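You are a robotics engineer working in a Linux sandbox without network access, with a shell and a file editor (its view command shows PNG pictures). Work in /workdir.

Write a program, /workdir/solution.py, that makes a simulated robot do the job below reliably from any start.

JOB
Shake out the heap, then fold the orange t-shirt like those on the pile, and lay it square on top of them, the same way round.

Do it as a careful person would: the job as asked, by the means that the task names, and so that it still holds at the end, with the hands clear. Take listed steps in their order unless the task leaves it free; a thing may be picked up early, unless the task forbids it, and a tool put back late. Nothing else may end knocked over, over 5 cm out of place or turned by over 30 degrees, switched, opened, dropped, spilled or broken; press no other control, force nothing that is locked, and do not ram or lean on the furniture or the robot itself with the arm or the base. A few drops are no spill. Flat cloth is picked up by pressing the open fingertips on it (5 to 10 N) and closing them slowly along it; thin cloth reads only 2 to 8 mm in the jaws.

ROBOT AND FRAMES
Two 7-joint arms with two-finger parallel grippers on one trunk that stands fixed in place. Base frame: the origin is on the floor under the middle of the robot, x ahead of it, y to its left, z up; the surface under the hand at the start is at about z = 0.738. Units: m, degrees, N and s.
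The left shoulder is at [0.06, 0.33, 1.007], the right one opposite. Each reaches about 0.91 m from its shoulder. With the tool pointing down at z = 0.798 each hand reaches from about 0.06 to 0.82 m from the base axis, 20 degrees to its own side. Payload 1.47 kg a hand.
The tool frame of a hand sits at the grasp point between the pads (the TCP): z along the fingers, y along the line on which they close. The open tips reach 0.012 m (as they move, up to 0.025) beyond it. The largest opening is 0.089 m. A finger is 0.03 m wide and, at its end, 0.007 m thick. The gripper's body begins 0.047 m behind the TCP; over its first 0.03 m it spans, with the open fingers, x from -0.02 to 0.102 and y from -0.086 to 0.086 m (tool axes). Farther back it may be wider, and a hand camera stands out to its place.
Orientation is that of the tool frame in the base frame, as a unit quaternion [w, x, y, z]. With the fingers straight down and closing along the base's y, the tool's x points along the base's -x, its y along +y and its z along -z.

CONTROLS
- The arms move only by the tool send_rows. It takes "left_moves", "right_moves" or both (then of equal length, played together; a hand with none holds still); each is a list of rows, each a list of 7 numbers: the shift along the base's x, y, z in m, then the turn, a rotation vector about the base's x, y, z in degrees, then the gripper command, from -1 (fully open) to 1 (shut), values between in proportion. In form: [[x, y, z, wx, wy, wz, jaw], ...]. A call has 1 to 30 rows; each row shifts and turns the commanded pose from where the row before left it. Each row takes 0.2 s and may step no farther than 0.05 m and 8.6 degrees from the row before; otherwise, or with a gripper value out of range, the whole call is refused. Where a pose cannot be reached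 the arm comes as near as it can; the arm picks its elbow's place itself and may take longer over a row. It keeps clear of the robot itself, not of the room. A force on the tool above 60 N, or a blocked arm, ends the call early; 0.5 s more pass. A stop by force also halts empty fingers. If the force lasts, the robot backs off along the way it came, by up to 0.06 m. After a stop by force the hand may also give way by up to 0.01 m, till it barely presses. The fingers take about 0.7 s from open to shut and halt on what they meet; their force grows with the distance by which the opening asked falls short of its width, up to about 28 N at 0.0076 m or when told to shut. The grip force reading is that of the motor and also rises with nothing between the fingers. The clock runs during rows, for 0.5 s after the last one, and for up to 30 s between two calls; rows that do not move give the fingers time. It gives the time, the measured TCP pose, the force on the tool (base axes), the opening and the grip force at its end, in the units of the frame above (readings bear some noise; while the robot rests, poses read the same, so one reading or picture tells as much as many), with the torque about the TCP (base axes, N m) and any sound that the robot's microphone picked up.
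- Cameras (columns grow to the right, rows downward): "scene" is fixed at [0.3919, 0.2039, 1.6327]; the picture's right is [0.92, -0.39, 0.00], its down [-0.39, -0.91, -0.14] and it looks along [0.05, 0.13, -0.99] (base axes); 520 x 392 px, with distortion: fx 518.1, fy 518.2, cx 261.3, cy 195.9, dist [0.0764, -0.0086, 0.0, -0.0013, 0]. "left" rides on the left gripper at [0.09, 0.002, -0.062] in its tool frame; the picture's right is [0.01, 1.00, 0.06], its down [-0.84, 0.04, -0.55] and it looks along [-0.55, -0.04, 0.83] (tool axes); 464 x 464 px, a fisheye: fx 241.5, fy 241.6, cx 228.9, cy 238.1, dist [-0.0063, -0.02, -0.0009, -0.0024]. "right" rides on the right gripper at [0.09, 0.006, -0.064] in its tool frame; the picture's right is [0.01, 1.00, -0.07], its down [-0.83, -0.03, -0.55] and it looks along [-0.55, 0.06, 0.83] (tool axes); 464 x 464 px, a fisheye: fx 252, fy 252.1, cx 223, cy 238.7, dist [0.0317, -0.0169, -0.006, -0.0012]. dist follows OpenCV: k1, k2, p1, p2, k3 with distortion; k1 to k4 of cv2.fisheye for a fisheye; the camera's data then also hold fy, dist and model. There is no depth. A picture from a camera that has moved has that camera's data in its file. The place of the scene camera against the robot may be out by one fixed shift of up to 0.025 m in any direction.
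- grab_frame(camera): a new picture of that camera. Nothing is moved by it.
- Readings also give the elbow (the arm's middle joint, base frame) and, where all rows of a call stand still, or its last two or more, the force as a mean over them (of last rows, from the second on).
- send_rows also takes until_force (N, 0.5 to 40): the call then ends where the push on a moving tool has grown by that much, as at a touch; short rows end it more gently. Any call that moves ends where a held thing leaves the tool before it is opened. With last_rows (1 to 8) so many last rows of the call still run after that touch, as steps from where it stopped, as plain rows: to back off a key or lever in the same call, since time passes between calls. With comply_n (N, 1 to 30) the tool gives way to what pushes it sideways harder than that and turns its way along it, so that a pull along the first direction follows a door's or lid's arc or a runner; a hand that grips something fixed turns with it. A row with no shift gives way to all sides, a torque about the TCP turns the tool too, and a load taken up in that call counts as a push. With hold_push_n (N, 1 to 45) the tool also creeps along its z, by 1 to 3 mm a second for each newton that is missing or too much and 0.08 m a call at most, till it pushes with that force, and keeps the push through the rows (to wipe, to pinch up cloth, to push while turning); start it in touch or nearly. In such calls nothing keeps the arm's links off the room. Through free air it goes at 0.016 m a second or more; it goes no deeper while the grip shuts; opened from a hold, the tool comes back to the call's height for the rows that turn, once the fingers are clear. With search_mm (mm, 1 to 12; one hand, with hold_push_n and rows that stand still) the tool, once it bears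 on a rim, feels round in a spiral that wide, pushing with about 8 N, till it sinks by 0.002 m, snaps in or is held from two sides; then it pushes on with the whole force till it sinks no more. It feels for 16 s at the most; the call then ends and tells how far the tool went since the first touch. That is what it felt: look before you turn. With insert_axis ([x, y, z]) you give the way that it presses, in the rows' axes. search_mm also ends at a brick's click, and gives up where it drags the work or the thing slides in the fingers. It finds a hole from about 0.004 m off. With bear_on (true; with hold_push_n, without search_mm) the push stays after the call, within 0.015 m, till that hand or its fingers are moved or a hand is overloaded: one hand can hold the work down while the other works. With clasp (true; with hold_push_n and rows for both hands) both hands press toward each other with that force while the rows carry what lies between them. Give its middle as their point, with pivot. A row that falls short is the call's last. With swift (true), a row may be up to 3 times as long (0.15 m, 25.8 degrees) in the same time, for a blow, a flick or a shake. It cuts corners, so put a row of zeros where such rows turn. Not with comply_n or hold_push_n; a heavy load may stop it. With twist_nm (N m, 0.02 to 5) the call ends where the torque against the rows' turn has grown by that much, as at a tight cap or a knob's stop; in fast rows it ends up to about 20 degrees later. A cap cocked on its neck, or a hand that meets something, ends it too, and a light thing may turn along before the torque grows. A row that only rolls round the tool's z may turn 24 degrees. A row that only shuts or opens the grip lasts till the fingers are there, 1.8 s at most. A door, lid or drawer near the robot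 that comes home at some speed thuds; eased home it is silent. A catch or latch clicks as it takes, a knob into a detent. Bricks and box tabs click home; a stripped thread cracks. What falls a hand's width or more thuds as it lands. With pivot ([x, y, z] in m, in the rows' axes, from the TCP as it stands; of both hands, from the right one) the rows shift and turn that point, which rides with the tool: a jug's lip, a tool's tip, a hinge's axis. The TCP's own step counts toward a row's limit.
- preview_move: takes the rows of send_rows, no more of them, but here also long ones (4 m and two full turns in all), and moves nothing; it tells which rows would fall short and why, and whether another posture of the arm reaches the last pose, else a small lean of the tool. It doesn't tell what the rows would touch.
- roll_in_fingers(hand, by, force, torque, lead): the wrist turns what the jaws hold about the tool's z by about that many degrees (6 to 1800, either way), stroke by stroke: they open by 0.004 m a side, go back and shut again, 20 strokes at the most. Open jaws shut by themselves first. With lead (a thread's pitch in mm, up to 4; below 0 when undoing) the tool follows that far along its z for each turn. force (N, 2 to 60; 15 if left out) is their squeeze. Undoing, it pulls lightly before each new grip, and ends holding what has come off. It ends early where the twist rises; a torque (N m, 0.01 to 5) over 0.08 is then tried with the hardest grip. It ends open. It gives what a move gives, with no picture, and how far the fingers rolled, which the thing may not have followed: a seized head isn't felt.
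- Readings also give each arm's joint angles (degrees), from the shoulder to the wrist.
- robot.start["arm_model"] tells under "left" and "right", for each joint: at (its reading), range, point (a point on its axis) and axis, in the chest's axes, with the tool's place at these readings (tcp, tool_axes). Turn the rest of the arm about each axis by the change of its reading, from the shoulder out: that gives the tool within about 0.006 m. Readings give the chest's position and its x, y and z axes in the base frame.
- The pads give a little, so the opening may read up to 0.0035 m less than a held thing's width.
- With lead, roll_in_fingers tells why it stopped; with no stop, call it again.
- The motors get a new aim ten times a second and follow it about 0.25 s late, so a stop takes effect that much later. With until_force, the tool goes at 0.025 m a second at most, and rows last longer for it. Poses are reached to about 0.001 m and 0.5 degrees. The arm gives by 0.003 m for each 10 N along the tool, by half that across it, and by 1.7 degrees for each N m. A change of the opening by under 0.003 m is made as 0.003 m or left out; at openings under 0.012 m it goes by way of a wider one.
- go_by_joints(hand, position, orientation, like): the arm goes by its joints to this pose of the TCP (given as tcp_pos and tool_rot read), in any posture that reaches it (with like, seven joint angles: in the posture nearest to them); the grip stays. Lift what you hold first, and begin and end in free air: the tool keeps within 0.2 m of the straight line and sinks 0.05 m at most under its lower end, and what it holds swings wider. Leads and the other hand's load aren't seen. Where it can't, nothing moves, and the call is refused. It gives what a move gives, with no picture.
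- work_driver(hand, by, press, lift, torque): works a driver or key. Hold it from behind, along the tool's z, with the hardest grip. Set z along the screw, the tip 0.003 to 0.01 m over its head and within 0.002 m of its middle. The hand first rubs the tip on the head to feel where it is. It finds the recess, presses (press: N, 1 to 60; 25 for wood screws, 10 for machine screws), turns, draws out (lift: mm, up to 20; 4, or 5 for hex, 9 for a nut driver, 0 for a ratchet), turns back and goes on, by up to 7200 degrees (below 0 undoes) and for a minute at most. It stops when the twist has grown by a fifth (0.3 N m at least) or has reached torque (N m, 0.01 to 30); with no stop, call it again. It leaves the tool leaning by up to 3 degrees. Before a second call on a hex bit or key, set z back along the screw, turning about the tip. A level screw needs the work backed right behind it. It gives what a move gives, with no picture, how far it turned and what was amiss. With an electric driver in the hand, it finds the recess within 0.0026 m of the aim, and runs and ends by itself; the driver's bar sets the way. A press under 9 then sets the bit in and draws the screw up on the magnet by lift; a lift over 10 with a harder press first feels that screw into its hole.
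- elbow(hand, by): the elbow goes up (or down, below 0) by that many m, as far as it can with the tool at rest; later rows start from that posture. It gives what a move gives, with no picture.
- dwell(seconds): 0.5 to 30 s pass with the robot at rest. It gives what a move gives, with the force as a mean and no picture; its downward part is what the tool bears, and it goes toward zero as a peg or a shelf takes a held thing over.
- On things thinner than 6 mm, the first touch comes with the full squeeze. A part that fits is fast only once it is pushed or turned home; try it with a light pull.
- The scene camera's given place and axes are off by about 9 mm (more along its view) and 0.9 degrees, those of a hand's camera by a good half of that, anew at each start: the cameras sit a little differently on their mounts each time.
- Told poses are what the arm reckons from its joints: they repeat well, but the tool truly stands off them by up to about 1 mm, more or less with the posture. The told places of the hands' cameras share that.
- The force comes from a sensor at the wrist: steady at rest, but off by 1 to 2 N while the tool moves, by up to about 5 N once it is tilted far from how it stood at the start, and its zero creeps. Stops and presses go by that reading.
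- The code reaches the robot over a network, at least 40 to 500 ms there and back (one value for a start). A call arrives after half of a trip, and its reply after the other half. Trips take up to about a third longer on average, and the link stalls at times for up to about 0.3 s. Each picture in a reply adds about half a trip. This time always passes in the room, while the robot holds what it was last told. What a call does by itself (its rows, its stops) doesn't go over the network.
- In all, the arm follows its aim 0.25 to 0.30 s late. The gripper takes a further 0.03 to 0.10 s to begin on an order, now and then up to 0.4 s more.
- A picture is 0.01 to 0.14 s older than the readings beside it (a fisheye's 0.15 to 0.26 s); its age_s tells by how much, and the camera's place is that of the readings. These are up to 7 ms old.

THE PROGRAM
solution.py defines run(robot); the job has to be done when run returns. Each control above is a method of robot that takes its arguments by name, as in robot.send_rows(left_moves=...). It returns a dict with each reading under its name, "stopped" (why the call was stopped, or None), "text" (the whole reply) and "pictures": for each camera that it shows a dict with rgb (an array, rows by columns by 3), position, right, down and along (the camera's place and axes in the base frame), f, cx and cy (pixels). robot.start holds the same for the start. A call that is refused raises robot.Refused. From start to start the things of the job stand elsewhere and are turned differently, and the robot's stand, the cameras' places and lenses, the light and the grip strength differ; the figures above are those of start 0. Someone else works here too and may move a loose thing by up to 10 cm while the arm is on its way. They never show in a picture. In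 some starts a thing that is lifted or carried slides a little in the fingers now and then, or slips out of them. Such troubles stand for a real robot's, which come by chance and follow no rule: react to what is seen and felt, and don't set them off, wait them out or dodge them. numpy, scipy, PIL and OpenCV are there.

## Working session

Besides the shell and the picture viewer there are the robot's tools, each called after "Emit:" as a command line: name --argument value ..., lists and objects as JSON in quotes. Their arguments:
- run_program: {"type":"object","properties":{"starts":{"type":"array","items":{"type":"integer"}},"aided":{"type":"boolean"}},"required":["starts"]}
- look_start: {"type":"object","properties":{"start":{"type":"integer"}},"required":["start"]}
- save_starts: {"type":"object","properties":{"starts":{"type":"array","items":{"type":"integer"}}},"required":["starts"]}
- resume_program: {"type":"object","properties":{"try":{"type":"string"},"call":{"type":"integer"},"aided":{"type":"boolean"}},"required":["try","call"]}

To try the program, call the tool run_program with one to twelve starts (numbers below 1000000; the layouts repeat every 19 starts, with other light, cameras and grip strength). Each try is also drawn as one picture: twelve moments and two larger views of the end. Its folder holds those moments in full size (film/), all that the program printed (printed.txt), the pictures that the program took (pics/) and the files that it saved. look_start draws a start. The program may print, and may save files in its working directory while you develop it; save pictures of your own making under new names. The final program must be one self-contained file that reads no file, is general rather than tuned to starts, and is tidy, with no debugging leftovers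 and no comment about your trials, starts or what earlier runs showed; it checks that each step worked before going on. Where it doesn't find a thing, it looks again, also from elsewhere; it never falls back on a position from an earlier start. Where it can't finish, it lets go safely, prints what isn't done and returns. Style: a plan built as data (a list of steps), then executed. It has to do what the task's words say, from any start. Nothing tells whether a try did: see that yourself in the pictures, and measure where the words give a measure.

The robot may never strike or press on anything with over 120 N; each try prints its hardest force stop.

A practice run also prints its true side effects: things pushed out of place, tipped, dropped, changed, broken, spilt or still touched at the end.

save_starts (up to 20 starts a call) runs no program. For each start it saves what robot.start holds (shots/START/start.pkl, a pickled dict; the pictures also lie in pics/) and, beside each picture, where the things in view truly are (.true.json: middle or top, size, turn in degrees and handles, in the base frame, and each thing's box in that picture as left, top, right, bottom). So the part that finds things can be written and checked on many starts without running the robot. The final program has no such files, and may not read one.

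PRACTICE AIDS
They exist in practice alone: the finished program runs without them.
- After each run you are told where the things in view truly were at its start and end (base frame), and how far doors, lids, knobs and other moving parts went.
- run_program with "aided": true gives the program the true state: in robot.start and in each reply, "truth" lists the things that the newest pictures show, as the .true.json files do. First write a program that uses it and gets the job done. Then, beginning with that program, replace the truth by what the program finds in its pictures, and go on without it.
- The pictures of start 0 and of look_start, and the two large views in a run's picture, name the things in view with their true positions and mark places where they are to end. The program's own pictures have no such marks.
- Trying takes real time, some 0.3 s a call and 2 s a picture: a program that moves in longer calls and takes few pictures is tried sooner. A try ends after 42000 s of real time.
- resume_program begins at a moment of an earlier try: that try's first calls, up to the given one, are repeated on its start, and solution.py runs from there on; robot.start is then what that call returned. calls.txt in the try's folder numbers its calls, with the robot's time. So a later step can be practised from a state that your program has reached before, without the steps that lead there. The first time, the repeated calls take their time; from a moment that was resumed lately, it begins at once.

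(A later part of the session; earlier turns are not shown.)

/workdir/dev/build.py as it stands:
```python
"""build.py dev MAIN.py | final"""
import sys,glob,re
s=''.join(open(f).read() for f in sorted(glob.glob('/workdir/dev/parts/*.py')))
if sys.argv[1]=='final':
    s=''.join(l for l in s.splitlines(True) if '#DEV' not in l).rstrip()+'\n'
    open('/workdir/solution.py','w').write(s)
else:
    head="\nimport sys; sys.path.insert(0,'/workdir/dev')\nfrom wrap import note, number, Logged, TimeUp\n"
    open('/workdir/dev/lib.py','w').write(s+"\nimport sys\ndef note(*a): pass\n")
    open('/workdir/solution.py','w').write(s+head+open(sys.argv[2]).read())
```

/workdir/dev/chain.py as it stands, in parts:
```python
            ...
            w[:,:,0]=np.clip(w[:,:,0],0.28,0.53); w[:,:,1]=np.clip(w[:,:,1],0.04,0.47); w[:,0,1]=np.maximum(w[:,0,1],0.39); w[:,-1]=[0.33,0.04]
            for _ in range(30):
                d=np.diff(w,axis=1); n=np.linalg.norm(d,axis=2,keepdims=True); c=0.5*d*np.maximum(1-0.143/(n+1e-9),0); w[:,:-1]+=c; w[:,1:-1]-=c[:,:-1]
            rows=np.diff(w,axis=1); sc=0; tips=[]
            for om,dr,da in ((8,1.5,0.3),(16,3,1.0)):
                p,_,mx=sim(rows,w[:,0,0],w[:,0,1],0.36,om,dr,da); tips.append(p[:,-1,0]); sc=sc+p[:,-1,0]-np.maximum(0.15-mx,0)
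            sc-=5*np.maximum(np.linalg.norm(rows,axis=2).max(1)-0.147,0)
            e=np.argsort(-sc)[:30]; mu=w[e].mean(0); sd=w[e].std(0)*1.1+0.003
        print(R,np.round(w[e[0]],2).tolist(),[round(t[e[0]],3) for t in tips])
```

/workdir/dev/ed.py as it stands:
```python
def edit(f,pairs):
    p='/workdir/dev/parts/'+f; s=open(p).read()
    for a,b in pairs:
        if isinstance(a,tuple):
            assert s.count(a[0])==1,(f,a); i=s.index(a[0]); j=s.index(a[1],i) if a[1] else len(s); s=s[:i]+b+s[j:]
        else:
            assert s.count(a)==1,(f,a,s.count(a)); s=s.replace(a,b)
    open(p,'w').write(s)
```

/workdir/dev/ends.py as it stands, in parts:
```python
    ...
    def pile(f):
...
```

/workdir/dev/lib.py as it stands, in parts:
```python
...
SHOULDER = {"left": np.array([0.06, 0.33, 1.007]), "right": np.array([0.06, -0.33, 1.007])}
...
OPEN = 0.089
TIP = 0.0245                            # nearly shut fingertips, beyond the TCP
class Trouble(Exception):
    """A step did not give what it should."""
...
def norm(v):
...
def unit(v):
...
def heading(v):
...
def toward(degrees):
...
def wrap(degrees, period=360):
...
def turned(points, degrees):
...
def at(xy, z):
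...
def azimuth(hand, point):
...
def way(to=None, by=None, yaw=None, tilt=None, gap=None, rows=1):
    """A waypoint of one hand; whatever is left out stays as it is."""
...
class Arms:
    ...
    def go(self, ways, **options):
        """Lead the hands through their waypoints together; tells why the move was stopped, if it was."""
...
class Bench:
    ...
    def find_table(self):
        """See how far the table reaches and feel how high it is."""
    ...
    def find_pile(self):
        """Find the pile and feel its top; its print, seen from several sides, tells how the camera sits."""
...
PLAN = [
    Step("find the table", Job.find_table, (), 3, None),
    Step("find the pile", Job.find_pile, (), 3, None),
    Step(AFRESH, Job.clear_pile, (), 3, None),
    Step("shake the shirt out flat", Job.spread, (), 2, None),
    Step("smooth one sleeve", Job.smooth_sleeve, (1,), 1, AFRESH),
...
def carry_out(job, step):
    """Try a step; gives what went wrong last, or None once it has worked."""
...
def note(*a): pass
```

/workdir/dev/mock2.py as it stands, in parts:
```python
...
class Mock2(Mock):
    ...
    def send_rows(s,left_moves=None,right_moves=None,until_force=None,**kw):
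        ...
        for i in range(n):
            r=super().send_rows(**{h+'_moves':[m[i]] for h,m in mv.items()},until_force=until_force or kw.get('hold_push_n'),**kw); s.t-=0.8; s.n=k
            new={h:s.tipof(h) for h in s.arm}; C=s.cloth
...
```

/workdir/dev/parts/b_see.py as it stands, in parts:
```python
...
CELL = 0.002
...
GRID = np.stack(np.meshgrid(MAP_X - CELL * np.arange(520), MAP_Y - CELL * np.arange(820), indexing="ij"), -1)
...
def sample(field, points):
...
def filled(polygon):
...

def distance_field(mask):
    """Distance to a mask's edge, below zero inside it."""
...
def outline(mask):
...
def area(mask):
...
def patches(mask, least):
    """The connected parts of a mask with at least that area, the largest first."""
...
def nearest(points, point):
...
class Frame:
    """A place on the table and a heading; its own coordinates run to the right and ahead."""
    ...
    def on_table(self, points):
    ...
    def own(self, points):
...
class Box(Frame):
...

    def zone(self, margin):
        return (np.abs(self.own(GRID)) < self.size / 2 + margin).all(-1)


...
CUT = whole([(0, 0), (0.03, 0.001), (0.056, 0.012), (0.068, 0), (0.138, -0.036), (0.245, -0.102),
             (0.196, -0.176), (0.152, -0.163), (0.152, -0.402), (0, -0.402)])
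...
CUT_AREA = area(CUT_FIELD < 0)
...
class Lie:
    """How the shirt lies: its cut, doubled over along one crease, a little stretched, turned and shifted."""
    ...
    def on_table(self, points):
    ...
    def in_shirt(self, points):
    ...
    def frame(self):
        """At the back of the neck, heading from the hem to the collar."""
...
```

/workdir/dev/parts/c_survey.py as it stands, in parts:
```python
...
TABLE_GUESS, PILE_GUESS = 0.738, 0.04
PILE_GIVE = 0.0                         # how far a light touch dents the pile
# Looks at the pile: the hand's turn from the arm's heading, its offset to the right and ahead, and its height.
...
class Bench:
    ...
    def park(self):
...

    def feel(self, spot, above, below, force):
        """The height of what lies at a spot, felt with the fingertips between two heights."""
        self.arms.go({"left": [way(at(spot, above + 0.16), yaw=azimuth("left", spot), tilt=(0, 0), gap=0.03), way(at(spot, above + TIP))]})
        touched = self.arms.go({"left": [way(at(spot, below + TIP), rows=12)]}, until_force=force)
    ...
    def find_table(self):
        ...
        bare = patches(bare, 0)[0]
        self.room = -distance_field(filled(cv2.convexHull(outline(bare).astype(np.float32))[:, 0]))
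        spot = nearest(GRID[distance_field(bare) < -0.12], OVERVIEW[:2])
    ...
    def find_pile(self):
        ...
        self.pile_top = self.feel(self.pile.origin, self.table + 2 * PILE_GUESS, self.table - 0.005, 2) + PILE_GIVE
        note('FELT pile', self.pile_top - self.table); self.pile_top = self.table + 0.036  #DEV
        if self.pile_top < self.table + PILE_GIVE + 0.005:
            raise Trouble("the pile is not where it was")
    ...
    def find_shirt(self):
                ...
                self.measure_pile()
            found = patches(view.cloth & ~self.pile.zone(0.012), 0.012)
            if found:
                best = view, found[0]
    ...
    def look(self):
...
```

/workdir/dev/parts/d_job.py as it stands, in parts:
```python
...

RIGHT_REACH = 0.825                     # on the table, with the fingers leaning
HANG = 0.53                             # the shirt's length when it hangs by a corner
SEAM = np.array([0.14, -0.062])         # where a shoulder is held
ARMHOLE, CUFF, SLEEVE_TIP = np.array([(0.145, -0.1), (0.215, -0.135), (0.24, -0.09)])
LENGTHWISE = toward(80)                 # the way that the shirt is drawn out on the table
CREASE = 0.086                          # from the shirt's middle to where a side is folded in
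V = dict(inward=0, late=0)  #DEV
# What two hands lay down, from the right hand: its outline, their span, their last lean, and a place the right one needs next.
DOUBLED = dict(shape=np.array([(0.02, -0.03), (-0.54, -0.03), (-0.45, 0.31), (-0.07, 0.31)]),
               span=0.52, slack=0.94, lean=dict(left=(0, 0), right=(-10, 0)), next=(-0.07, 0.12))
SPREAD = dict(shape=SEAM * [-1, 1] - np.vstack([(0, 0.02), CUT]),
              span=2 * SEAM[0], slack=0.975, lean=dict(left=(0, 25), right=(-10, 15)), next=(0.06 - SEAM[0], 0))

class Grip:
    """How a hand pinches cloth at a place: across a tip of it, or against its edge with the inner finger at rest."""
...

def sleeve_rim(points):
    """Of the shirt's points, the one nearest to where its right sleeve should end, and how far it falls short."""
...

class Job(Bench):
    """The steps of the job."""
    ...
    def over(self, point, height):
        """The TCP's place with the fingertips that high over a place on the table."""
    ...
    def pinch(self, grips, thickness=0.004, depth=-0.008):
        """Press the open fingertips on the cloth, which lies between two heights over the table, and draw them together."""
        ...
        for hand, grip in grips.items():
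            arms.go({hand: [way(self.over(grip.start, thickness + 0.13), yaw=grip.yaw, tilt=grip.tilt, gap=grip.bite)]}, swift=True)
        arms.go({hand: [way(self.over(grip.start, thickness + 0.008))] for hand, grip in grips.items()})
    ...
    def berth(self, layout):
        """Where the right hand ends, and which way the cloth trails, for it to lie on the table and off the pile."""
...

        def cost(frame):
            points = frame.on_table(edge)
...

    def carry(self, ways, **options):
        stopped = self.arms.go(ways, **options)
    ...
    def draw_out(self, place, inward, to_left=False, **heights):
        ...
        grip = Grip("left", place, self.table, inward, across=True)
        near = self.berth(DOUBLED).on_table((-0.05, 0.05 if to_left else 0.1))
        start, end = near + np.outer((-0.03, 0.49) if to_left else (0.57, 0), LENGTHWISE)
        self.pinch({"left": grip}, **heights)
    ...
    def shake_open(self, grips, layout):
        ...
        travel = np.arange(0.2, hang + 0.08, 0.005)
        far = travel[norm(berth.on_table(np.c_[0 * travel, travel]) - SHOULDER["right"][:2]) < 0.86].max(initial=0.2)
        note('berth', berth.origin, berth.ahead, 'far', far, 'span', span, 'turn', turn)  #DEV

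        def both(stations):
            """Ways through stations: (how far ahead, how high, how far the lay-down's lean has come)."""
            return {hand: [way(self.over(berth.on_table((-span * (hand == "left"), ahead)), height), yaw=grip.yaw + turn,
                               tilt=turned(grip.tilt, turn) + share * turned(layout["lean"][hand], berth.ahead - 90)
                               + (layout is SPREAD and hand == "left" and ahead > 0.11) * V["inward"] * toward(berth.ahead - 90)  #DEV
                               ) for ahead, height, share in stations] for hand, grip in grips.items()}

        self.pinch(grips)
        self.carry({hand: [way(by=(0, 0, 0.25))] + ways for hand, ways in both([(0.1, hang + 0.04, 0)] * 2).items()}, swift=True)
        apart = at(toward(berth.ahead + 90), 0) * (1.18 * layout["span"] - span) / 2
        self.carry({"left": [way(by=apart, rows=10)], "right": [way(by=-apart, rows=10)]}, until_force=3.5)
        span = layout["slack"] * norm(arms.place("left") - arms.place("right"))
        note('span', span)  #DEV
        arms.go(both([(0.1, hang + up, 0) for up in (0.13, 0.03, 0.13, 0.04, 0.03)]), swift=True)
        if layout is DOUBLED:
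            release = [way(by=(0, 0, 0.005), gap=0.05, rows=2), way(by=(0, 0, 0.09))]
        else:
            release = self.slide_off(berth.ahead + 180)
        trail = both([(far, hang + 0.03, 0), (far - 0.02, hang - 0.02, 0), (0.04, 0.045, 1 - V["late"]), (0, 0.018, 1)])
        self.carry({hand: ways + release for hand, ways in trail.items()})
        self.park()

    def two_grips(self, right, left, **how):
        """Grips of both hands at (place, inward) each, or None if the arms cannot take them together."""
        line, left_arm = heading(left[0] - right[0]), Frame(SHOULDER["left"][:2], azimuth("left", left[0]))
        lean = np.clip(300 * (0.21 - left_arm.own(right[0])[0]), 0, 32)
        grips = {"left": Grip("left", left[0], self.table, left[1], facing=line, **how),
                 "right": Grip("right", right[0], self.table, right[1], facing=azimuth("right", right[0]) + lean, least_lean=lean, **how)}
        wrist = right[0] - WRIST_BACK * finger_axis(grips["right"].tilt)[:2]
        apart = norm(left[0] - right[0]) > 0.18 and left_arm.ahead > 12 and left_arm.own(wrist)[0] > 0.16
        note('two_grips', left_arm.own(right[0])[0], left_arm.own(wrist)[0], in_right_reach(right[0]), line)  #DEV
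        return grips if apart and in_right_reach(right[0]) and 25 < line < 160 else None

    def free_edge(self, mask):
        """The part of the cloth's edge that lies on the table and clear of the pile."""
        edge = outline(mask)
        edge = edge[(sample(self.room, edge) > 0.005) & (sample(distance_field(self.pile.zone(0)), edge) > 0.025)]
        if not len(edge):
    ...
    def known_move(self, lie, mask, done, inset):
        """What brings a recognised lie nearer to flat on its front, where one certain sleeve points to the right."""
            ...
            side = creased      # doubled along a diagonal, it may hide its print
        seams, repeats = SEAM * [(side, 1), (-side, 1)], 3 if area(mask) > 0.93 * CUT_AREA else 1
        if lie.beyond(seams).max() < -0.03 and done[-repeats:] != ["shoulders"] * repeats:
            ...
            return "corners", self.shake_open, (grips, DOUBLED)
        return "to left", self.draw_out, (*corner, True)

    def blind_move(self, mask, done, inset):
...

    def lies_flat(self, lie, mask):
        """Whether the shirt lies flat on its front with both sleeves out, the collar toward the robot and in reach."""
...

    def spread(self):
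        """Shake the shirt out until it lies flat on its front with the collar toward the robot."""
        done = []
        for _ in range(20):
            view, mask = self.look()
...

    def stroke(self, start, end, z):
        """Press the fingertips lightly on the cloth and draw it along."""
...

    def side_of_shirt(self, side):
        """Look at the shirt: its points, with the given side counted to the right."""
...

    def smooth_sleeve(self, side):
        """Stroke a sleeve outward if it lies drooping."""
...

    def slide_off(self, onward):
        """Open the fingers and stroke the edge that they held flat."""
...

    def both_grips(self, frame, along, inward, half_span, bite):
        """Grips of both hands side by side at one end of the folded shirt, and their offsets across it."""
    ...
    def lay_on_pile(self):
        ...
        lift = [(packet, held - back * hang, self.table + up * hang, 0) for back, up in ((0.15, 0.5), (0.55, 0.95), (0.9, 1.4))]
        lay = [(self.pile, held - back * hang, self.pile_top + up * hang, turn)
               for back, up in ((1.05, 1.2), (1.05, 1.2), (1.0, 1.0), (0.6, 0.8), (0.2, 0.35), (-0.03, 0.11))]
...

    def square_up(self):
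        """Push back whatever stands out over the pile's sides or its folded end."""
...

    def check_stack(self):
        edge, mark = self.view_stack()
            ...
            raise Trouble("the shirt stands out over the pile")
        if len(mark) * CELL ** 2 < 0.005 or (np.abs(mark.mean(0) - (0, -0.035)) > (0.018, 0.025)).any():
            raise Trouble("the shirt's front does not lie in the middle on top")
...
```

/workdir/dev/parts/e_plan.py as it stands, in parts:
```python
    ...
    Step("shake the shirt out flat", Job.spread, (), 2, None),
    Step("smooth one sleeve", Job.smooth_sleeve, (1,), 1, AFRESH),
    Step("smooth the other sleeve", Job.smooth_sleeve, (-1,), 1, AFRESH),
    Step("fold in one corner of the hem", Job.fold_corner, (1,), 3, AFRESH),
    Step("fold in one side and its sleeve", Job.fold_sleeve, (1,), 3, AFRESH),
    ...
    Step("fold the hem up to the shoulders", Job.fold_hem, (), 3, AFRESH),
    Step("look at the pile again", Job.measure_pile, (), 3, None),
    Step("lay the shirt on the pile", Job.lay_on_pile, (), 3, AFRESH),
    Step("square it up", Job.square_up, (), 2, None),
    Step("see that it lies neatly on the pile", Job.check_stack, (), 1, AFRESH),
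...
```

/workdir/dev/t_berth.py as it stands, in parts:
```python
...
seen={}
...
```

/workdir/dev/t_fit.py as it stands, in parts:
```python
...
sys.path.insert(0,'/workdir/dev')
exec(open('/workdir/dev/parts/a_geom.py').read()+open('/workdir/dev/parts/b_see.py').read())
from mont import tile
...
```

View /tmp/m.png

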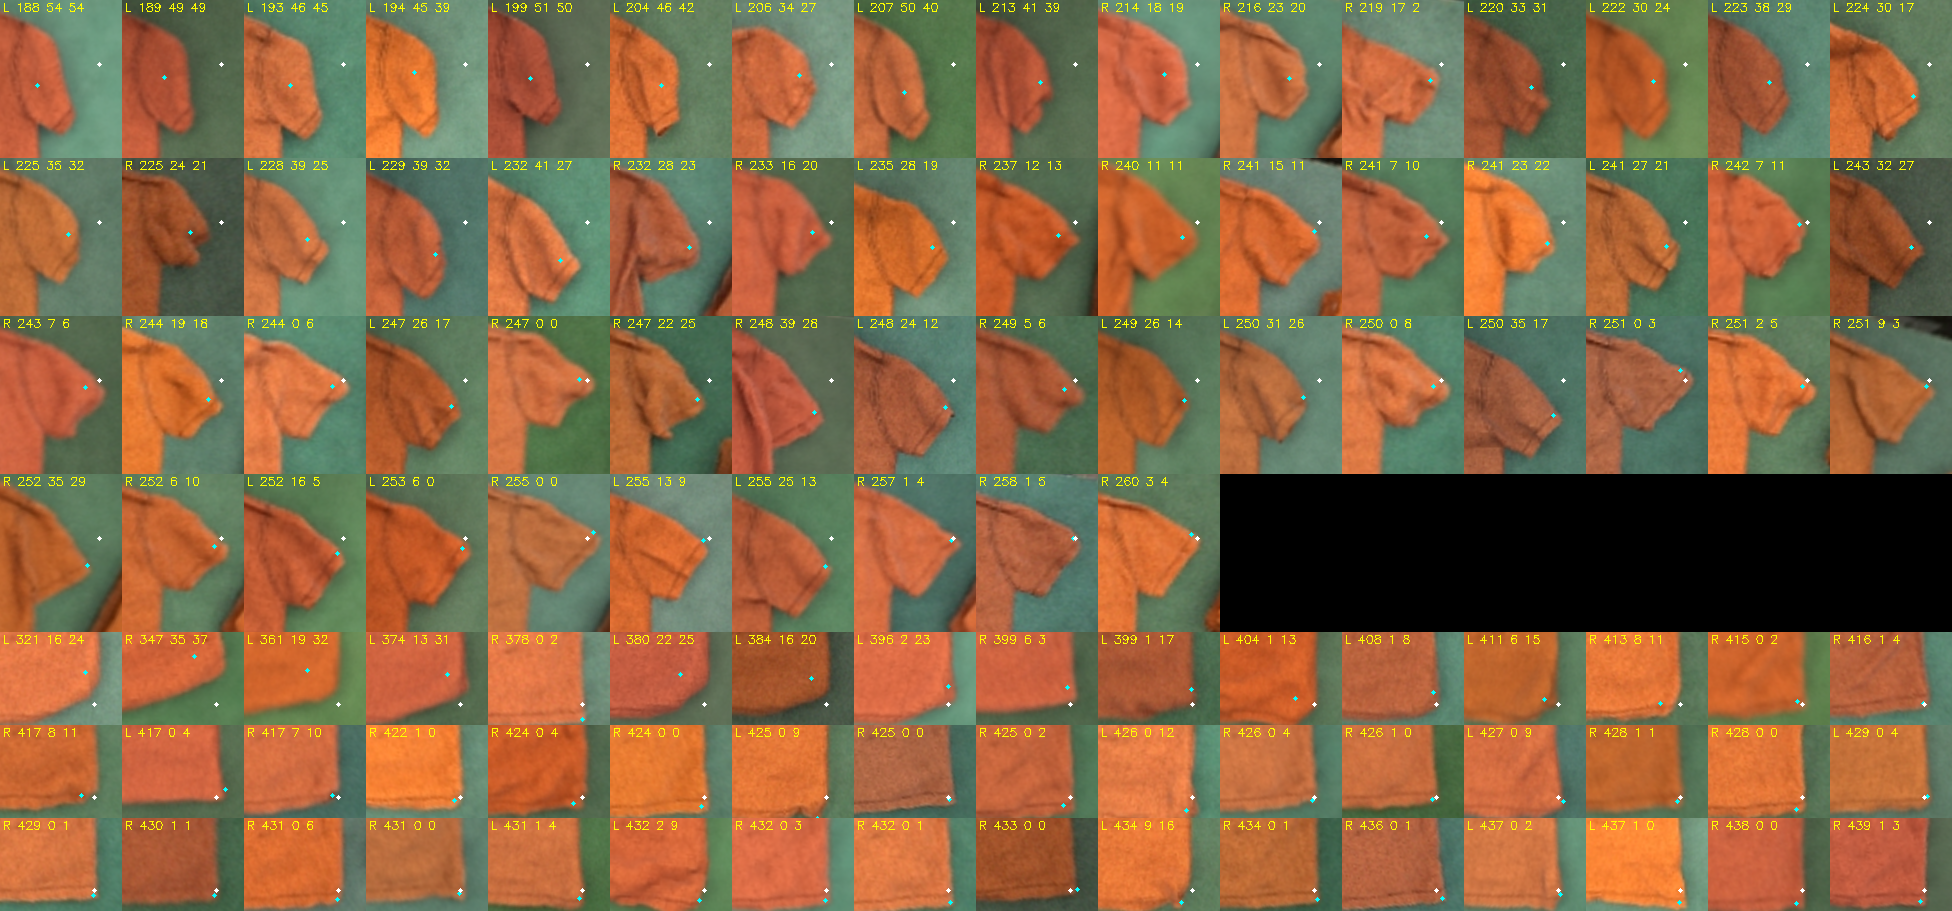

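```bash
cd /workdir && python - <<'E'
import sys; sys.path.insert(0,'dev')
from ed import edit
edit('b_see.py',[("def distance_field(mask):",'''def hull(points):
    return filled(cv2.convexHull(points.astype(np.float32))[:, 0])


def distance_field(mask):'''),
('''        return (np.abs(self.own(GRID)) < self.size / 2 + margin).all(-1)
''','''        return filled(self.corners(margin))
'''),
('''    def zone(self, margin):''','''    def corners(self, margin):
        return self.on_table((self.size / 2 + margin) * [(1, 1), (1, -1), (-1, -1), (-1, 1)])

    def zone(self, margin):''')])
edit('c_survey.py',[("PILE_GIVE = 0.0                         #","PILE_GIVE = 0.003                       #"),
("        note('FELT pile', self.pile_top - self.table); self.pile_top = self.table + 0.036  #DEV\n","        note('FELT pile', self.pile_top - self.table)  #DEV\n"),
("filled(cv2.convexHull(outline(bare).astype(np.float32))[:, 0])","hull(outline(bare))"),
('''            found = patches(view.cloth & ~self.pile.zone(0.012), 0.012)
''','''            foot, eye = self.pile.corners(0.012), view.shot.place
            top = eye[:2] + (foot - eye[:2]) * (eye[2] - self.table) / (eye[2] - self.pile_top - 0.05)
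            found = patches(view.cloth & ~hull(np.vstack([foot, top])), 0.012)
'''),
("def feel(self, spot, above, below, force):","def feel(self, spot, above, below, force, gap=0.03):"),
("tilt=(0, 0), gap=0.03), way(at(spot, above + TIP))","tilt=(0, 0), gap=gap), way(at(spot, above + TIP))"),
])
edit('d_job.py',[
("CREASE = 0.086 ","CREASE = 0.083 "),
("V = dict(inward=0, late=0)  #DEV","V = dict(inward=25, early=0, end=0, back=0, rearly=0, clear=0.04, drag=0, rk=1, fix=0, slide=0)  #DEV"),
("ARMHOLE, CUFF, SLEEVE_TIP = np.array([(0.145, -0.1), (0.215, -0.135), (0.24, -0.09)])",
 "ARMHOLE, CUFF, SLEEVE_TIP, HEM_CORNER = np.array([(0.145, -0.1), (0.215, -0.135), (0.24, -0.09), (0.152, -0.402)])"),
("next=(0.06 - SEAM[0], 0))","next=(0, 0.01))"),
(("def sleeve_rim(points):","class Job"),'''def shortfalls(lie, mask, corner):
    """How far the cloth falls short of a corner of the cut, on the shirt's right and left."""
    points = lie.in_shirt(GRID[mask])
    return np.array([norm(points - corner * [side, 1]).min() for side in (1, -1)])


'''),
(('''        def cost(frame):''','''    def carry(self'''),'''        trail_start = 0, edge[:, 1].max() + 0.05

        def cost(frame):
            points = frame.on_table(edge)
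            grip, start = norm(frame.on_table([layout["next"], trail_start]) - SHOULDER["right"][:2])
            faults = [0.015 - sample(self.room, points).min(), 0.025 - sample(off_pile, points).min(),
                      grip + 0.02 - RIGHT_REACH, start - HIGH_REACH, 0.004 * (azimuth("right", frame.origin) - 68.5)]
            return np.maximum(faults, 0).sum() + 1e-4 * abs(frame.ahead) - 0.01 * frame.origin[1]

        return min((Frame((x, y), ahead) for x in np.arange(0.31, 0.42, 0.01) for y in np.arange(0.24, 0.46, 0.01)
                    for ahead in range(-25, 1, 5)), key=cost)

'''),
("RIGHT_REACH = 0.825                     # on the table, with the fingers leaning","RIGHT_REACH, HIGH_REACH = 0.825, 0.86    # with the fingers leaning: on the table, and at the shoulder's height"),
('''SHOULDER["right"][:2]) < 0.86].max''','''SHOULDER["right"][:2]) < HIGH_REACH].max'''),
("(-0.05, 0.05 if to_left else 0.1))","(-0.05, 0.03 if to_left else 0.1))"),
("(-0.03, 0.49) if to_left","(-0.06, 0.46) if to_left"),
(('''        def both(stations):''','''    def two_grips'''),'''        def both(stations):
            """Ways through stations: (how far ahead, how high, how far the lay-down's lean has come)."""
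            ways = {hand: [] for hand in grips}
            for hand, grip in grips.items():
                for ahead, height, share in stations:
                    twist, lean = 0, max(share, 0) * np.array(layout["lean"][hand], float)
                    if layout is SPREAD:
                        late = 1 if ahead < 0.02 else 0.6 if ahead < 0.05 else 0
                        if hand == "left":
                            twist = -V["early"] * (1 - late) + V["end"] * late
                            lean += (0, -V["back"]) if share < 0 else (V["inward"] * (1 - share), 0)
                        else:
                            twist = V["rearly"] * (1 - late)
                    ways[hand].append(way(self.over(berth.on_table((-span * (hand == "left"), ahead)), height), yaw=grip.yaw + turn + twist,
                                          tilt=turned(grip.tilt, turn) + turned(lean, berth.ahead - 90)))
            return ways

        self.pinch(grips)
        self.carry({hand: [way(by=at(ASIDE[hand], 0.25))] + ways for hand, ways in both([(0.1, hang + 0.04, -1)] * 2).items()}, swift=True)
        apart = at(toward(berth.ahead + 90), 0) * (1.18 * layout["span"] - span) / 2
        self.carry({"left": [way(by=apart, rows=10)], "right": [way(by=-apart, rows=10)]}, until_force=3.5)
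        span = layout["slack"] * norm(arms.place("left") - arms.place("right"))
        note('span', span)  #DEV
        arms.go(both([(0.1, hang + up, -1) for up in (0.13, 0.03, 0.13, 0.05, V["clear"])]), swift=True)
        if layout is DOUBLED:
            release = [way(by=(0, 0, 0.005), gap=0.05, rows=2), way(by=(0, 0, 0.09))]
        else:
            release = self.slide_off(berth.ahead + 180)
        if V["drag"]:
            trail = [(far, hang + V["clear"], 0), (far - 0.005, hang + 0.005, 0), (far - 0.08, hang - 0.025, 0.1)]
        else:
            trail = [(far, hang + V["clear"], 0), (far - 0.02, hang - 0.02, 0)]
        trail = both(trail + [(0.11, 0.105, 0.8), (0.04, 0.045, 1), (0, 0.018, 1)])
        self.carry({hand: ways + release for hand, ways in trail.items()})
        self.park()

'''),
("(0.21 - left_arm.own(right[0])[0]), 0, 32)","(0.21 - left_arm.own(right[0])[0]), 0, 40)"),
("left_arm.own(wrist)[0] > 0.16","left_arm.own(wrist)[0] > 0.15"),
("way(self.over(grip.start, thickness + 0.13), yaw","way(self.over(grip.start + ASIDE[hand], thickness + 0.13), yaw"),
("HANG = 0.53 ",'''ASIDE = {"left": (0, 0), "right": (0, -0.05)}   # above a grip, to keep the arms apart
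HANG = 0.53 '''),
('''        return "to left", self.draw_out, (*corner, True)
''','''        if V["rk"] and done[-1:] != ["to right"]:
            return "to right", self.draw_out, upper_arm
        return "to left", self.draw_out, (*corner, True)
'''),
("3 if area(mask) > 0.93 * CUT_AREA else 1","8 if area(mask) > 0.86 * CUT_AREA else 1"),
(('''    def lies_flat(self''','''    def spread(self'''),'''    def next_move(self, view, mask, done):
        """What the shirt still needs to lie flat on its front with the collar toward the robot, or None."""
        lie, inset = Lie.seen(view, mask), 0.018 + 0.01 * (done.count("lost") % 3)
        note('STATE area', area(mask) / CUT_AREA, 'fit', lie and (lie.error, lie.values, lie.face), bool(lie))  #DEV
        if not lie:
            return self.blind_move(mask, done, inset)
        self.shirt, leeway = lie.frame(), 0.003 * max(done.count("shoulders") - 3, 0)
        hem, sleeves = shortfalls(lie, mask, HEM_CORNER) - leeway, shortfalls(lie, mask, SLEEVE_TIP) - leeway
        note('SHORT', hem, sleeves)  #DEV
        if V.get("trial") and (move := V["trial"](self, lie, mask, done)): return move  #DEV
        open_enough = lie.error < 0.008 and area(mask) > 0.945 * CUT_AREA and hem.max() < 0.02
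        if lie.face < 0 and open_enough and abs(wrap(self.shirt.ahead - 170)) < 28:
            if sleeves.max() < 0.023:
                return None
            if done[-2:] != ["sleeve"] * 2:
                return "sleeve", self.free_sleeve, (lie, mask, 1 if sleeves[0] > sleeves[1] else -1)
        return self.known_move(lie, mask, done, inset)

'''),
(('''        for _ in range(20):''','''            try:
                move('''),'''        for _ in range(30):
            view, mask = self.look()
            self.robot.show('look')  #DEV
            needed = self.next_move(view, mask, done)
            if not needed:
                return
            name, move, details = needed
            note('ACT', dict(shoulders='C', corners='B', sleeve='S').get(name, name[3].upper()))  #DEV
'''),
(('''    def stroke(self''','''    def side_of_shirt'''),'''    def stroke(self, start, end, z, force=2, gap=0.014):
        """Press the fingertips, side by side, on cloth at about height z and draw it along."""
        grip = Grip("left", start, z, heading(end - start), across=gap > 0.02)
        self.arms.go({"left": [way(at(start, z + 0.15), yaw=grip.yaw, tilt=grip.tilt, gap=gap)]}, swift=True)
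        self.arms.go({"left": [way(at(start, z + TIP + 0.014))]})
        self.arms.go({"left": [way(by=(0, 0, -0.035), rows=7)]}, until_force=force)
        self.arms.go({"left": [way(by=at(end - start, 0), rows=4)]}, hold_push_n=force)
        self.arms.go({"left": [way(by=(0, 0, 0.09))]})

    def free_sleeve(self, lie, mask, side):
        """Lift a sleeve by its upper edge, so that a tip that is tucked under springs out, and lay it outward."""
        mirror = np.array([side, 1])
        points = lie.in_shirt(GRID[mask]) * mirror
        if V["fix"] == 2:
            rim = nearest(points, SLEEVE_TIP)
            start = rim + 0.016 * unit(rim - SLEEVE_TIP) - (0, 0.008)
            return self.stroke(*lie.on_table(np.array([start, SLEEVE_TIP - (0.008, 0.004)]) * mirror), self.table)
        top, length = CUT[4], (0.05, 0.065)[V["fix"]]
        droop = min(heading(points[(np.abs(norm(points - top) - length) < 0.005) & (points[:, 0] > top[0])] - top).max(initial=-90), -30)
        place, target = (top + length * toward(angle) + 0.022 * toward(angle - 90) for angle in (droop, -24))
        inward, proper, onward = heading(toward(np.array([droop - 90, -114, 25])) * mirror @ lie.matrix)
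        place, target = lie.on_table(np.array([place, target]) * mirror)
        note('free_sleeve', side, V["fix"], droop)  #DEV
        grip = Grip("left", place, self.table, inward, bite=0.032)
        self.pinch({"left": grip})
        out, yaw = toward(self.shirt.ahead - 90 * side), grip.yaw + wrap(proper - inward)
        self.carry({"left": [way(self.over(target - 0.01 * out, 0.06), yaw=yaw, tilt=grip.tilt + 20 * out), way(),
                             way(self.over(target, 0.012), tilt=grip.tilt, rows=3), way(gap=0.028, rows=2), way(by=(0, 0, 0.09))]})

'''),
(('''    def smooth_sleeve(self''','''    def slide_off'''),''),
('''    def both_grips(self''','''    def bring_near(self):
        """Slide the folded shirt to the right until the right hand reaches its collar end with ease."""
        for _ in range(3):
            packet = self.folded_packet()
            short = norm(packet.on_table((-0.05, 0.05)) - SHOULDER["right"][:2]) + 0.02 - RIGHT_REACH
            note('bring_near', short, V['slide'])  #DEV
            if short < 0:
                return
            shift = np.array([0, -short - 0.02])
            if V["slide"]:
                self.stroke(packet.origin - (0, 0.03), packet.origin - (0, 0.03) + shift, self.table + 0.015, force=4, gap=OPEN)
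            else:
                self.pinch({"left": Grip("left", packet.on_table((0.03 - packet.size[0] / 2, 0)), self.table, packet.ahead - 90, bite=0.045)}, 0.02)
                self.carry({"left": [way(by=(0, 0, 0.008)), way(by=at(shift, 0), rows=4), *self.slide_off(-90)]})
        raise Trouble("the folded shirt lies out of the right hand's reach")

    def both_grips(self'''),
("lay = [(self.pile, held - back * hang,","lay = [(self.pile, held - 0.009 - back * hang,"),
(('''    def square_up(self''','''    def check_stack'''),'''    def pat_down(self):
        """Press the shirt gently onto the pile."""
        for along in (0.005, -0.06):
            self.feel(self.pile.on_table((0, along)), self.pile_top + 0.025, self.pile_top - 0.03, 10, gap=0.065)

    def smooth_collar(self):
        """Stroke out the creases that the fingers left on the shoulders."""
        for side in (1, -1):
            self.stroke(*self.pile.on_table([(0.052 * side, 0.06), (0.058 * side, 0.072)]), self.pile_top + 0.016)

    def square_up(self):
        """Draw in whatever stands out over the pile's edges."""
        for _ in range(3):
            edge = self.view_stack()[0]
            sides = np.array([(1, 0), (0, 1), (-1, 0), (0, -1)])
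            beyond = edge @ sides.T - np.abs(sides) @ self.pile.size / 2
            worst = np.argmax(beyond.max(0))
            excess = beyond.max() - max(beyond[:, worst - 2].max(), 0.003)
            if excess < 0.007 or beyond.max() > 0.04:
                return
            bulge = edge[beyond[:, worst] > beyond.max() - 0.006].mean(0)
            start = np.where(sides[worst], 0.045 * sides[worst], np.clip(bulge, -0.04, 0.04))
            note('square_up', start, sides[worst], excess)  #DEV
            self.stroke(*self.pile.on_table([start, start - excess * sides[worst]]), self.pile_top + 0.018, gap=0.06)

'''),
("len(mark) * CELL ** 2 < 0.005 or","len(mark) * CELL ** 2 < 0.0045 or"),
])
edit('e_plan.py',[
(('''    Step("smooth one sleeve"''','''    Step("fold in one corner'''),''),
('''    Step("look at the pile again"''','''    Step("bring it within reach of both hands", Job.bring_near, (), 1, AFRESH),
    Step("look at the pile again"'''),
('''    Step("square it up"''','''    Step("pat it down", Job.pat_down, (), 2, AFRESH),
    Step("smooth its collar", Job.smooth_collar, (), 2, AFRESH),
    Step("square it up"'''),
('Job.square_up, (), 2, None)','Job.square_up, (), 2, AFRESH)'),
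])
E
sed -i 's/SHOULDER\[.right.\]\[:2\]),far)\]/SHOULDER["right"][:2]),far)]/' dev/t_berth.py; python dev/build.py dev dev/m_full.py; time python dev/t_berth.py
```

```text
0 [0.48 0.07] edge 0.26 | [0.31 0.3 ] -5 room 0.016 pile 0.141 next 0.785 far 0.37 | [0.33 0.33] -15 room 0.020 pile 0.068 next 0.714 far 0.40
1 [0.44 0.14] edge 0.22 | [0.31 0.27] 0 room 0.053 pile 0.030 next 0.765 far 0.37 | [0.34 0.37] -20 room 0.079 pile 0.027 next 0.754 far 0.39
2 [0.44 0.08] edge 0.22 | [0.31 0.27] 0 room 0.025 pile 0.087 next 0.765 far 0.37 | [0.31 0.28] -5 room 0.024 pile 0.033 next 0.662 far 0.39
3 [0.4  0.03] edge 0.19 | [0.31 0.27] 0 room 0.089 pile 0.128 next 0.765 far 0.37 | [0.31 0.28] -5 room 0.052 pile 0.049 next 0.662 far 0.39
4 [0.41 0.06] edge 0.18 | [0.31 0.27] 0 room 0.083 pile 0.118 next 0.765 far 0.37 | [0.31 0.28] -5 room 0.058 pile 0.029 next 0.662 far 0.39
5 [ 0.4 -0. ] edge 0.22 | [0.31 0.27] 0 room 0.034 pile 0.167 next 0.765 far 0.37 | [0.31 0.28] -5 room 0.020 pile 0.085 next 0.662 far 0.39
6 [0.58 0.03] edge 0.28 | [0.35 0.26] -5 room 0.019 pile 0.124 next 0.771 far 0.37 | [0.34 0.37] -20 room 0.027 pile 0.088 next 0.754 far 0.39
7 [ 0.47 -0.  ] edge 0.19 | [0.31 0.27] 0 room 0.082 pile 0.179 next 0.765 far 0.37 | [0.31 0.24] 0 room 0.035 pile 0.050 next 0.626 far 0.39
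8 [0.49 0.04] edge 0.20 | [0.31 0.27] 0 room 0.071 pile 0.121 next 0.765 far 0.37 | [0.31 0.28] -5 room 0.035 pile 0.044 next 0.662 far 0.39
9 [0.44 0.03] edge 0.23 | [0.32 0.26] 0 room 0.020 pile 0.105 next 0.762 far 0.37 | [0.31 0.3 ] -10 room 0.019 pile 0.048 next 0.680 far 0.41
10 [0.39 0.07] edge 0.23 | [0.31 0.27] 0 room 0.021 pile 0.102 next 0.765 far 0.37 | [0.31 0.3 ] -10 room 0.019 pile 0.045 next 0.680 far 0.41
11 [0.5  0.15] edge 0.21 | [0.31 0.27] 0 room 0.069 pile 0.030 next 0.765 far 0.37 | [0.35 0.4 ] -25 room 0.103 pile 0.022 next 0.785 far 0.40
12 [0.54 0.02] edge 0.26 | [0.33 0.25] 0 room 0.022 pile 0.173 next 0.758 far 0.36 | [0.33 0.33] -15 room 0.019 pile 0.105 next 0.714 far 0.40
13 [ 0.43 -0.01] edge 0.21 | [0.31 0.27] 0 room 0.053 pile 0.161 next 0.765 far 0.37 | [0.31 0.24] 0 room 0.021 pile 0.037 next 0.626 far 0.39
14 [0.42 0.07] edge 0.20 | [0.31 0.27] 0 room 0.074 pile 0.111 next 0.765 far 0.37 | [0.31 0.28] -5 room 0.042 pile 0.038 next 0.662 far 0.39
15 [0.41 0.17] edge 0.20 | [0.32 0.33] -15 room 0.083 pile 0.031 next 0.800 far 0.41 | [0.34 0.42] -25 room 0.112 pile 0.021 next 0.800 far 0.38
16 [0.52 0.04] edge 0.23 | [0.31 0.27] 0 room 0.031 pile 0.171 next 0.765 far 0.37 | [0.31 0.3 ] -10 room 0.015 pile 0.082 next 0.680 far 0.41
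17 [0.5  0.13] edge 0.23 | [0.31 0.27] 0 room 0.039 pile 0.059 next 0.765 far 0.37 | [0.34 0.37] -20 room 0.071 pile 0.040 next 0.754 far 0.39
18 [ 0.47 -0.02] edge 0.24 | [0.31 0.27] 0 room 0.015 pile 0.180 next 0.765 far 0.37 | [0.32 0.3 ] -10 room 0.021 pile 0.107 next 0.684 far 0.40
real	0m5.801s
user	0m6.165s
sys	0m0.147s
```

```bash
cd /workdir && python - <<'E'
import sys; sys.path.insert(0,'dev')
from ed import edit
edit('d_job.py',[("1e-4 * abs(frame.ahead) - 0.01 * frame.origin[1]","1e-4 * abs(frame.ahead) + 0.02 * abs(frame.origin[1] - 0.25)")])
E
cat > dev/m_full.py <<'E'
import traceback,time
whole_job=run
def extras(j):
    note('EXTRA drag'); d=np.array([(1,0),(0,-1),(-1,0)][number()%3]); start=-0.045*d+(0,-0.03)*np.abs(d[::-1])
    j.stroke(*j.pile.on_table([start,start+0.012*d]),j.pile_top+0.018,gap=0.06); j.view_stack(); j.park()
def run(robot):
    robot=Logged(robot); robot.limits=(5700,7800); N=number(); rng=np.random.default_rng(N)
    def trial(j,lie,mask,done):
        pick=lambda *a: a[rng.integers(len(a))]
        V.update(inward=pick(0,35),early=pick(0,35),end=pick(0,25),back=pick(0,25),rearly=pick(0,25),clear=pick(0.03,0.055),drag=pick(0,1),fix=pick(0,0,1,1,2))
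        note('VARIANT',{k:v for k,v in V.items() if k!='trial'})
        if time.time()-robot.t0>4200 or lie.face>0 or area(mask)<0.86*CUT_AREA: return None
        done[:]=done[-1:]; s=shortfalls(lie,mask,SLEEVE_TIP)
        if s.max()>0.021 and done!=['sleeve'] and area(mask)>0.92*CUT_AREA: return "sleeve", j.free_sleeve, (lie, mask, 1 if s[0] > s[1] else -1)
        return j.known_move(lie,mask,done,0.018)
    V.update(trial=trial,slide=N%2)
    try:
        whole_job(robot)
        if robot.job.brought_over: extras(robot.job)
    except (Exception,TimeUp) as e:
        note(traceback.format_exc()); print('EXC',repr(e)[:100])
E
cat > dev/m_mock.py <<'E'
whole_job=run
def run(robot):
    C=robot.cloth; z0=robot.z0
    robot=Logged(robot); robot.limits=(1e9,1e9); N=number()
    if N>=100: return whole_job(robot)
    j=robot.job=Job(robot)
    j.find_table(); j.find_pile(); b=j.berth(SPREAD); j.shirt=F=Frame(b.on_table((-SEAM[0],SEAM[1])),b.ahead+180)
    def put(stage):
        q=C.uv.copy()
        if stage>0: q[:,0]=np.where(abs(q[:,0])>0.088,np.sign(q[:,0])*0.176-q[:,0],q[:,0])
        if stage>1: q[:,1]=np.where(q[:,1]<-0.205,-0.41-q[:,1],q[:,1])
        C.p=np.c_[F.on_table(q),np.full(len(q),z0)]; C.v*=0
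    def attempt(name,f,*a): print(name,carry_out(j,Step(name,lambda j:f(*a),(),1,None)))
    put(0); view,mask=j.look(); lie=Lie.seen(view,mask); print(j.next_move(view,mask,[]))
    V.update(inward=35,early=35,end=25,back=25,rearly=25,clear=0.055,drag=1,slide=N%2)
    name,f,a=j.known_move(lie,mask,[],0.018); attempt(name,f,*a)
    for k in range(3): V['fix']=k; put(0); attempt('sleeve',j.free_sleeve,lie,mask,(1,-1)[k%2])
    for step in PLAN[4:]:
        if step.action not in(Job.square_up,Job.check_stack,Job.pat_down,Job.smooth_collar): put({Job.fold_hem:1,Job.bring_near:2,Job.lay_on_pile:2}.get(step.action,0))
        print(step.name,carry_out(j,step._replace(tries=1)))
E
python dev/build.py dev dev/m_mock.py; python dev/t_berth.py | cut -c1-150; (time python dev/mock2.py 15) 2>&1 | tail -32 > /tmp/a.txt & (python dev/mock2.py 30 2>&1 | tail -30 > /tmp/b.txt); wait; cat /tmp/a.txt /tmp/b.txt
```

```text
0 [0.48 0.07] edge 0.26 | [0.31 0.25] -5 room 0.022 pile 0.092 next 0.741 far 0.42 | [0.34 0.27] -10 room 0.025 pile 0.031 next 0.665 far 0.40
1 [0.44 0.14] edge 0.22 | [0.31 0.27] 0 room 0.053 pile 0.030 next 0.765 far 0.37 | [0.34 0.37] -20 room 0.079 pile 0.027 next 0.754 far 0.39
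2 [0.44 0.08] edge 0.22 | [0.31 0.25] 0 room 0.027 pile 0.068 next 0.748 far 0.38 | [0.31 0.28] -5 room 0.024 pile 0.033 next 0.662 far 0.39
3 [0.4  0.03] edge 0.19 | [0.31 0.25] 0 room 0.089 pile 0.108 next 0.748 far 0.38 | [0.31 0.26] -5 room 0.052 pile 0.029 next 0.644 far 0.41
4 [0.41 0.06] edge 0.18 | [0.31 0.25] 0 room 0.082 pile 0.099 next 0.748 far 0.38 | [0.31 0.28] -5 room 0.058 pile 0.029 next 0.662 far 0.39
5 [ 0.4 -0. ] edge 0.22 | [0.31 0.25] 0 room 0.035 pile 0.147 next 0.748 far 0.38 | [0.31 0.25] -5 room 0.022 pile 0.055 next 0.635 far 0.42
6 [0.58 0.03] edge 0.28 | [0.35 0.25] -5 room 0.018 pile 0.114 next 0.763 far 0.37 | [0.36 0.25] -10 room 0.016 pile 0.027 next 0.656 far 0.40
7 [ 0.47 -0.  ] edge 0.19 | [0.31 0.25] 0 room 0.081 pile 0.159 next 0.748 far 0.38 | [0.31 0.24] 0 room 0.035 pile 0.050 next 0.626 far 0.39
8 [0.49 0.04] edge 0.20 | [0.31 0.25] 0 room 0.069 pile 0.102 next 0.748 far 0.38 | [0.31 0.26] -5 room 0.034 pile 0.027 next 0.644 far 0.41
9 [0.44 0.03] edge 0.23 | [0.32 0.25] 0 room 0.021 pile 0.096 next 0.753 far 0.37 | [0.31 0.28] -10 room 0.021 pile 0.030 next 0.661 far 0.43
10 [0.39 0.07] edge 0.23 | [0.31 0.25] 0 room 0.022 pile 0.083 next 0.748 far 0.38 | [0.31 0.28] -10 room 0.021 pile 0.026 next 0.661 far 0.43
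11 [0.5  0.15] edge 0.21 | [0.31 0.27] 0 room 0.069 pile 0.030 next 0.765 far 0.37 | [0.35 0.4 ] -25 room 0.103 pile 0.022 next 0.785 far 0.40
12 [0.54 0.02] edge 0.26 | [0.33 0.25] 0 room 0.022 pile 0.173 next 0.758 far 0.36 | [0.34 0.25] -10 room 0.014 pile 0.057 next 0.647 far 0.42
13 [ 0.43 -0.01] edge 0.21 | [0.31 0.25] 0 room 0.054 pile 0.141 next 0.748 far 0.38 | [0.31 0.24] 0 room 0.021 pile 0.037 next 0.626 far 0.39
14 [0.42 0.07] edge 0.20 | [0.31 0.25] 0 room 0.073 pile 0.092 next 0.748 far 0.38 | [0.31 0.27] -5 room 0.041 pile 0.029 next 0.653 far 0.40
15 [0.41 0.17] edge 0.20 | [0.32 0.33] -15 room 0.083 pile 0.031 next 0.800 far 0.41 | [0.34 0.42] -25 room 0.112 pile 0.021 next 0.800 far 0.38
16 [0.52 0.04] edge 0.23 | [0.31 0.25] 0 room 0.029 pile 0.152 next 0.748 far 0.38 | [0.33 0.25] -5 room 0.022 pile 0.059 next 0.643 far 0.40
17 [0.5  0.13] edge 0.23 | [0.31 0.25] 0 room 0.039 pile 0.039 next 0.748 far 0.38 | [0.35 0.35] -20 room 0.081 pile 0.024 next 0.740 far 0.40
18 [ 0.47 -0.02] edge 0.24 | [0.31 0.25] 0 room 0.015 pile 0.160 next 0.748 far 0.38 | [0.33 0.25] -5 room 0.022 pile 0.055 next 0.643 far 0.40
Traceback (most recent call last):
  File "/workdir/dev/mock2.py", line 88, in <module>
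    r=Mock2(int(n)); m.run(r); print(n,'ok',round(r.t),'mount',r.mount.round(4),'pile',r.pile.origin,round(r.pile.ahead,1),r.z0)
                     ~~~~~^^^
  File "/workdir/solution.py", line 1186, in run
    j.find_table(); j.find_pile(); b=j.berth(SPREAD); j.shirt=F=Frame(b.on_table((-SEAM[0],SEAM[1])),b.ahead+180)
                    ~~~~~~~~~~~^^
  File "/workdir/solution.py", line 571, in find_pile
    raise Trouble("the pile is not where it was")
sol.Trouble: the pile is not where it was

real	0m0.955s
user	0m0.881s
sys	0m0.059s
Traceback (most recent call last):
  File "/workdir/dev/mock2.py", line 88, in <module>
    r=Mock2(int(n)); m.run(r); print(n,'ok',round(r.t),'mount',r.mount.round(4),'pile',r.pile.origin,round(r.pile.ahead,1),r.z0)
                     ~~~~~^^^
  File "/workdir/solution.py", line 1186, in run
    j.find_table(); j.find_pile(); b=j.berth(SPREAD); j.shirt=F=Frame(b.on_table((-SEAM[0],SEAM[1])),b.ahead+180)
                    ~~~~~~~~~~~^^
  File "/workdir/solution.py", line 571, in find_pile
    raise Trouble("the pile is not where it was")
sol.Trouble: the pile is not where it was
```

```bash
cd /workdir && python - <<'E'
p='dev/mock2.py'; s=open(p).read()
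s=s.replace("            r=super().send_rows(**{h+'_moves':[m[i]] for h,m in mv.items()},until_force=until_force or kw.get('hold_push_n'),**kw); s.t-=0.8; s.n=k",
"            z0=s.z0; s.z0+=0.033*(abs(s.pile.own(s.tip['left'][:2]))<0.1).all()\n            r=super().send_rows(**{h+'_moves':[m[i]] for h,m in mv.items()},until_force=until_force or kw.get('hold_push_n'),**kw); s.t-=0.8; s.n=k; s.z0=z0")
open(p,'w').write(s)
E
(time python dev/mock2.py 15) 2>&1 | tail -32 > /tmp/a.txt & (python dev/mock2.py 30 2>&1 | tail -30 > /tmp/b.txt); wait; cat /tmp/a.txt /tmp/b.txt; grep -h EXTRA /tmp/runs/x_start{15,30}/log.txt | sed 's/ real.*EXTRA//' | cut -c1-200
```

```text
('to right', <bound method Job.draw_out of <sol.Job object at 0x7fd6b75406e0>>, (array([0.5236, 0.7002]), -49.84127820081621))
to right None
sleeve None
sleeve None
sleeve None
fold in one corner of the hem the hem's corner did not stay folded in
fold in one side and its sleeve the side did not stay folded in
fold in the other corner of the hem the hem's corner did not stay folded in
fold in the other side and its sleeve the side did not stay folded in
fold the hem up to the shoulders the folded shirt is not of the pile's size and shape
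bring it within reach of both hands the folded shirt lies out of the right hand's reach
look at the pile again None
lay the shirt on the pile the folded shirt lies out of reach
pat it down None
smooth its collar None
square it up None
see that it lies neatly on the pile None
15 ok 253 mount [ 0.0054  0.0005 -0.0068  0.0027 -0.0028  0.0053] pile [0.417 0.167] -14.6 0.75

real	0m23.221s
user	0m22.944s
sys	0m0.151s
('to right', <bound method Job.draw_out of <sol.Job object at 0x7f305c0806e0>>, (array([0.5237, 0.6923]), -49.43361063616641))
to right None
sleeve None
sleeve None
sleeve None
fold in one corner of the hem the hem's corner did not stay folded in
fold in one side and its sleeve the side did not stay folded in
fold in the other corner of the hem the hem's corner did not stay folded in
fold in the other side and its sleeve the side did not stay folded in
fold the hem up to the shoulders the folded shirt is not of the pile's size and shape
bring it within reach of both hands the folded shirt is not of the pile's size and shape
look at the pile again None
lay the shirt on the pile the folded shirt lies out of reach
pat it down None
smooth its collar None
MOCK: short 152 {'left': (0.015, array([0.497, 0.199, 1.011]), array([-76.,   3.,  94., 110.,  -3.,  72., -24.]))}
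square it up None
see that it lies neatly on the pile None
30 ok 237 mount [-0.0009  0.0035  0.0074  0.0027  0.0022 -0.0043] pile [0.504 0.153] -2.0 0.749
```

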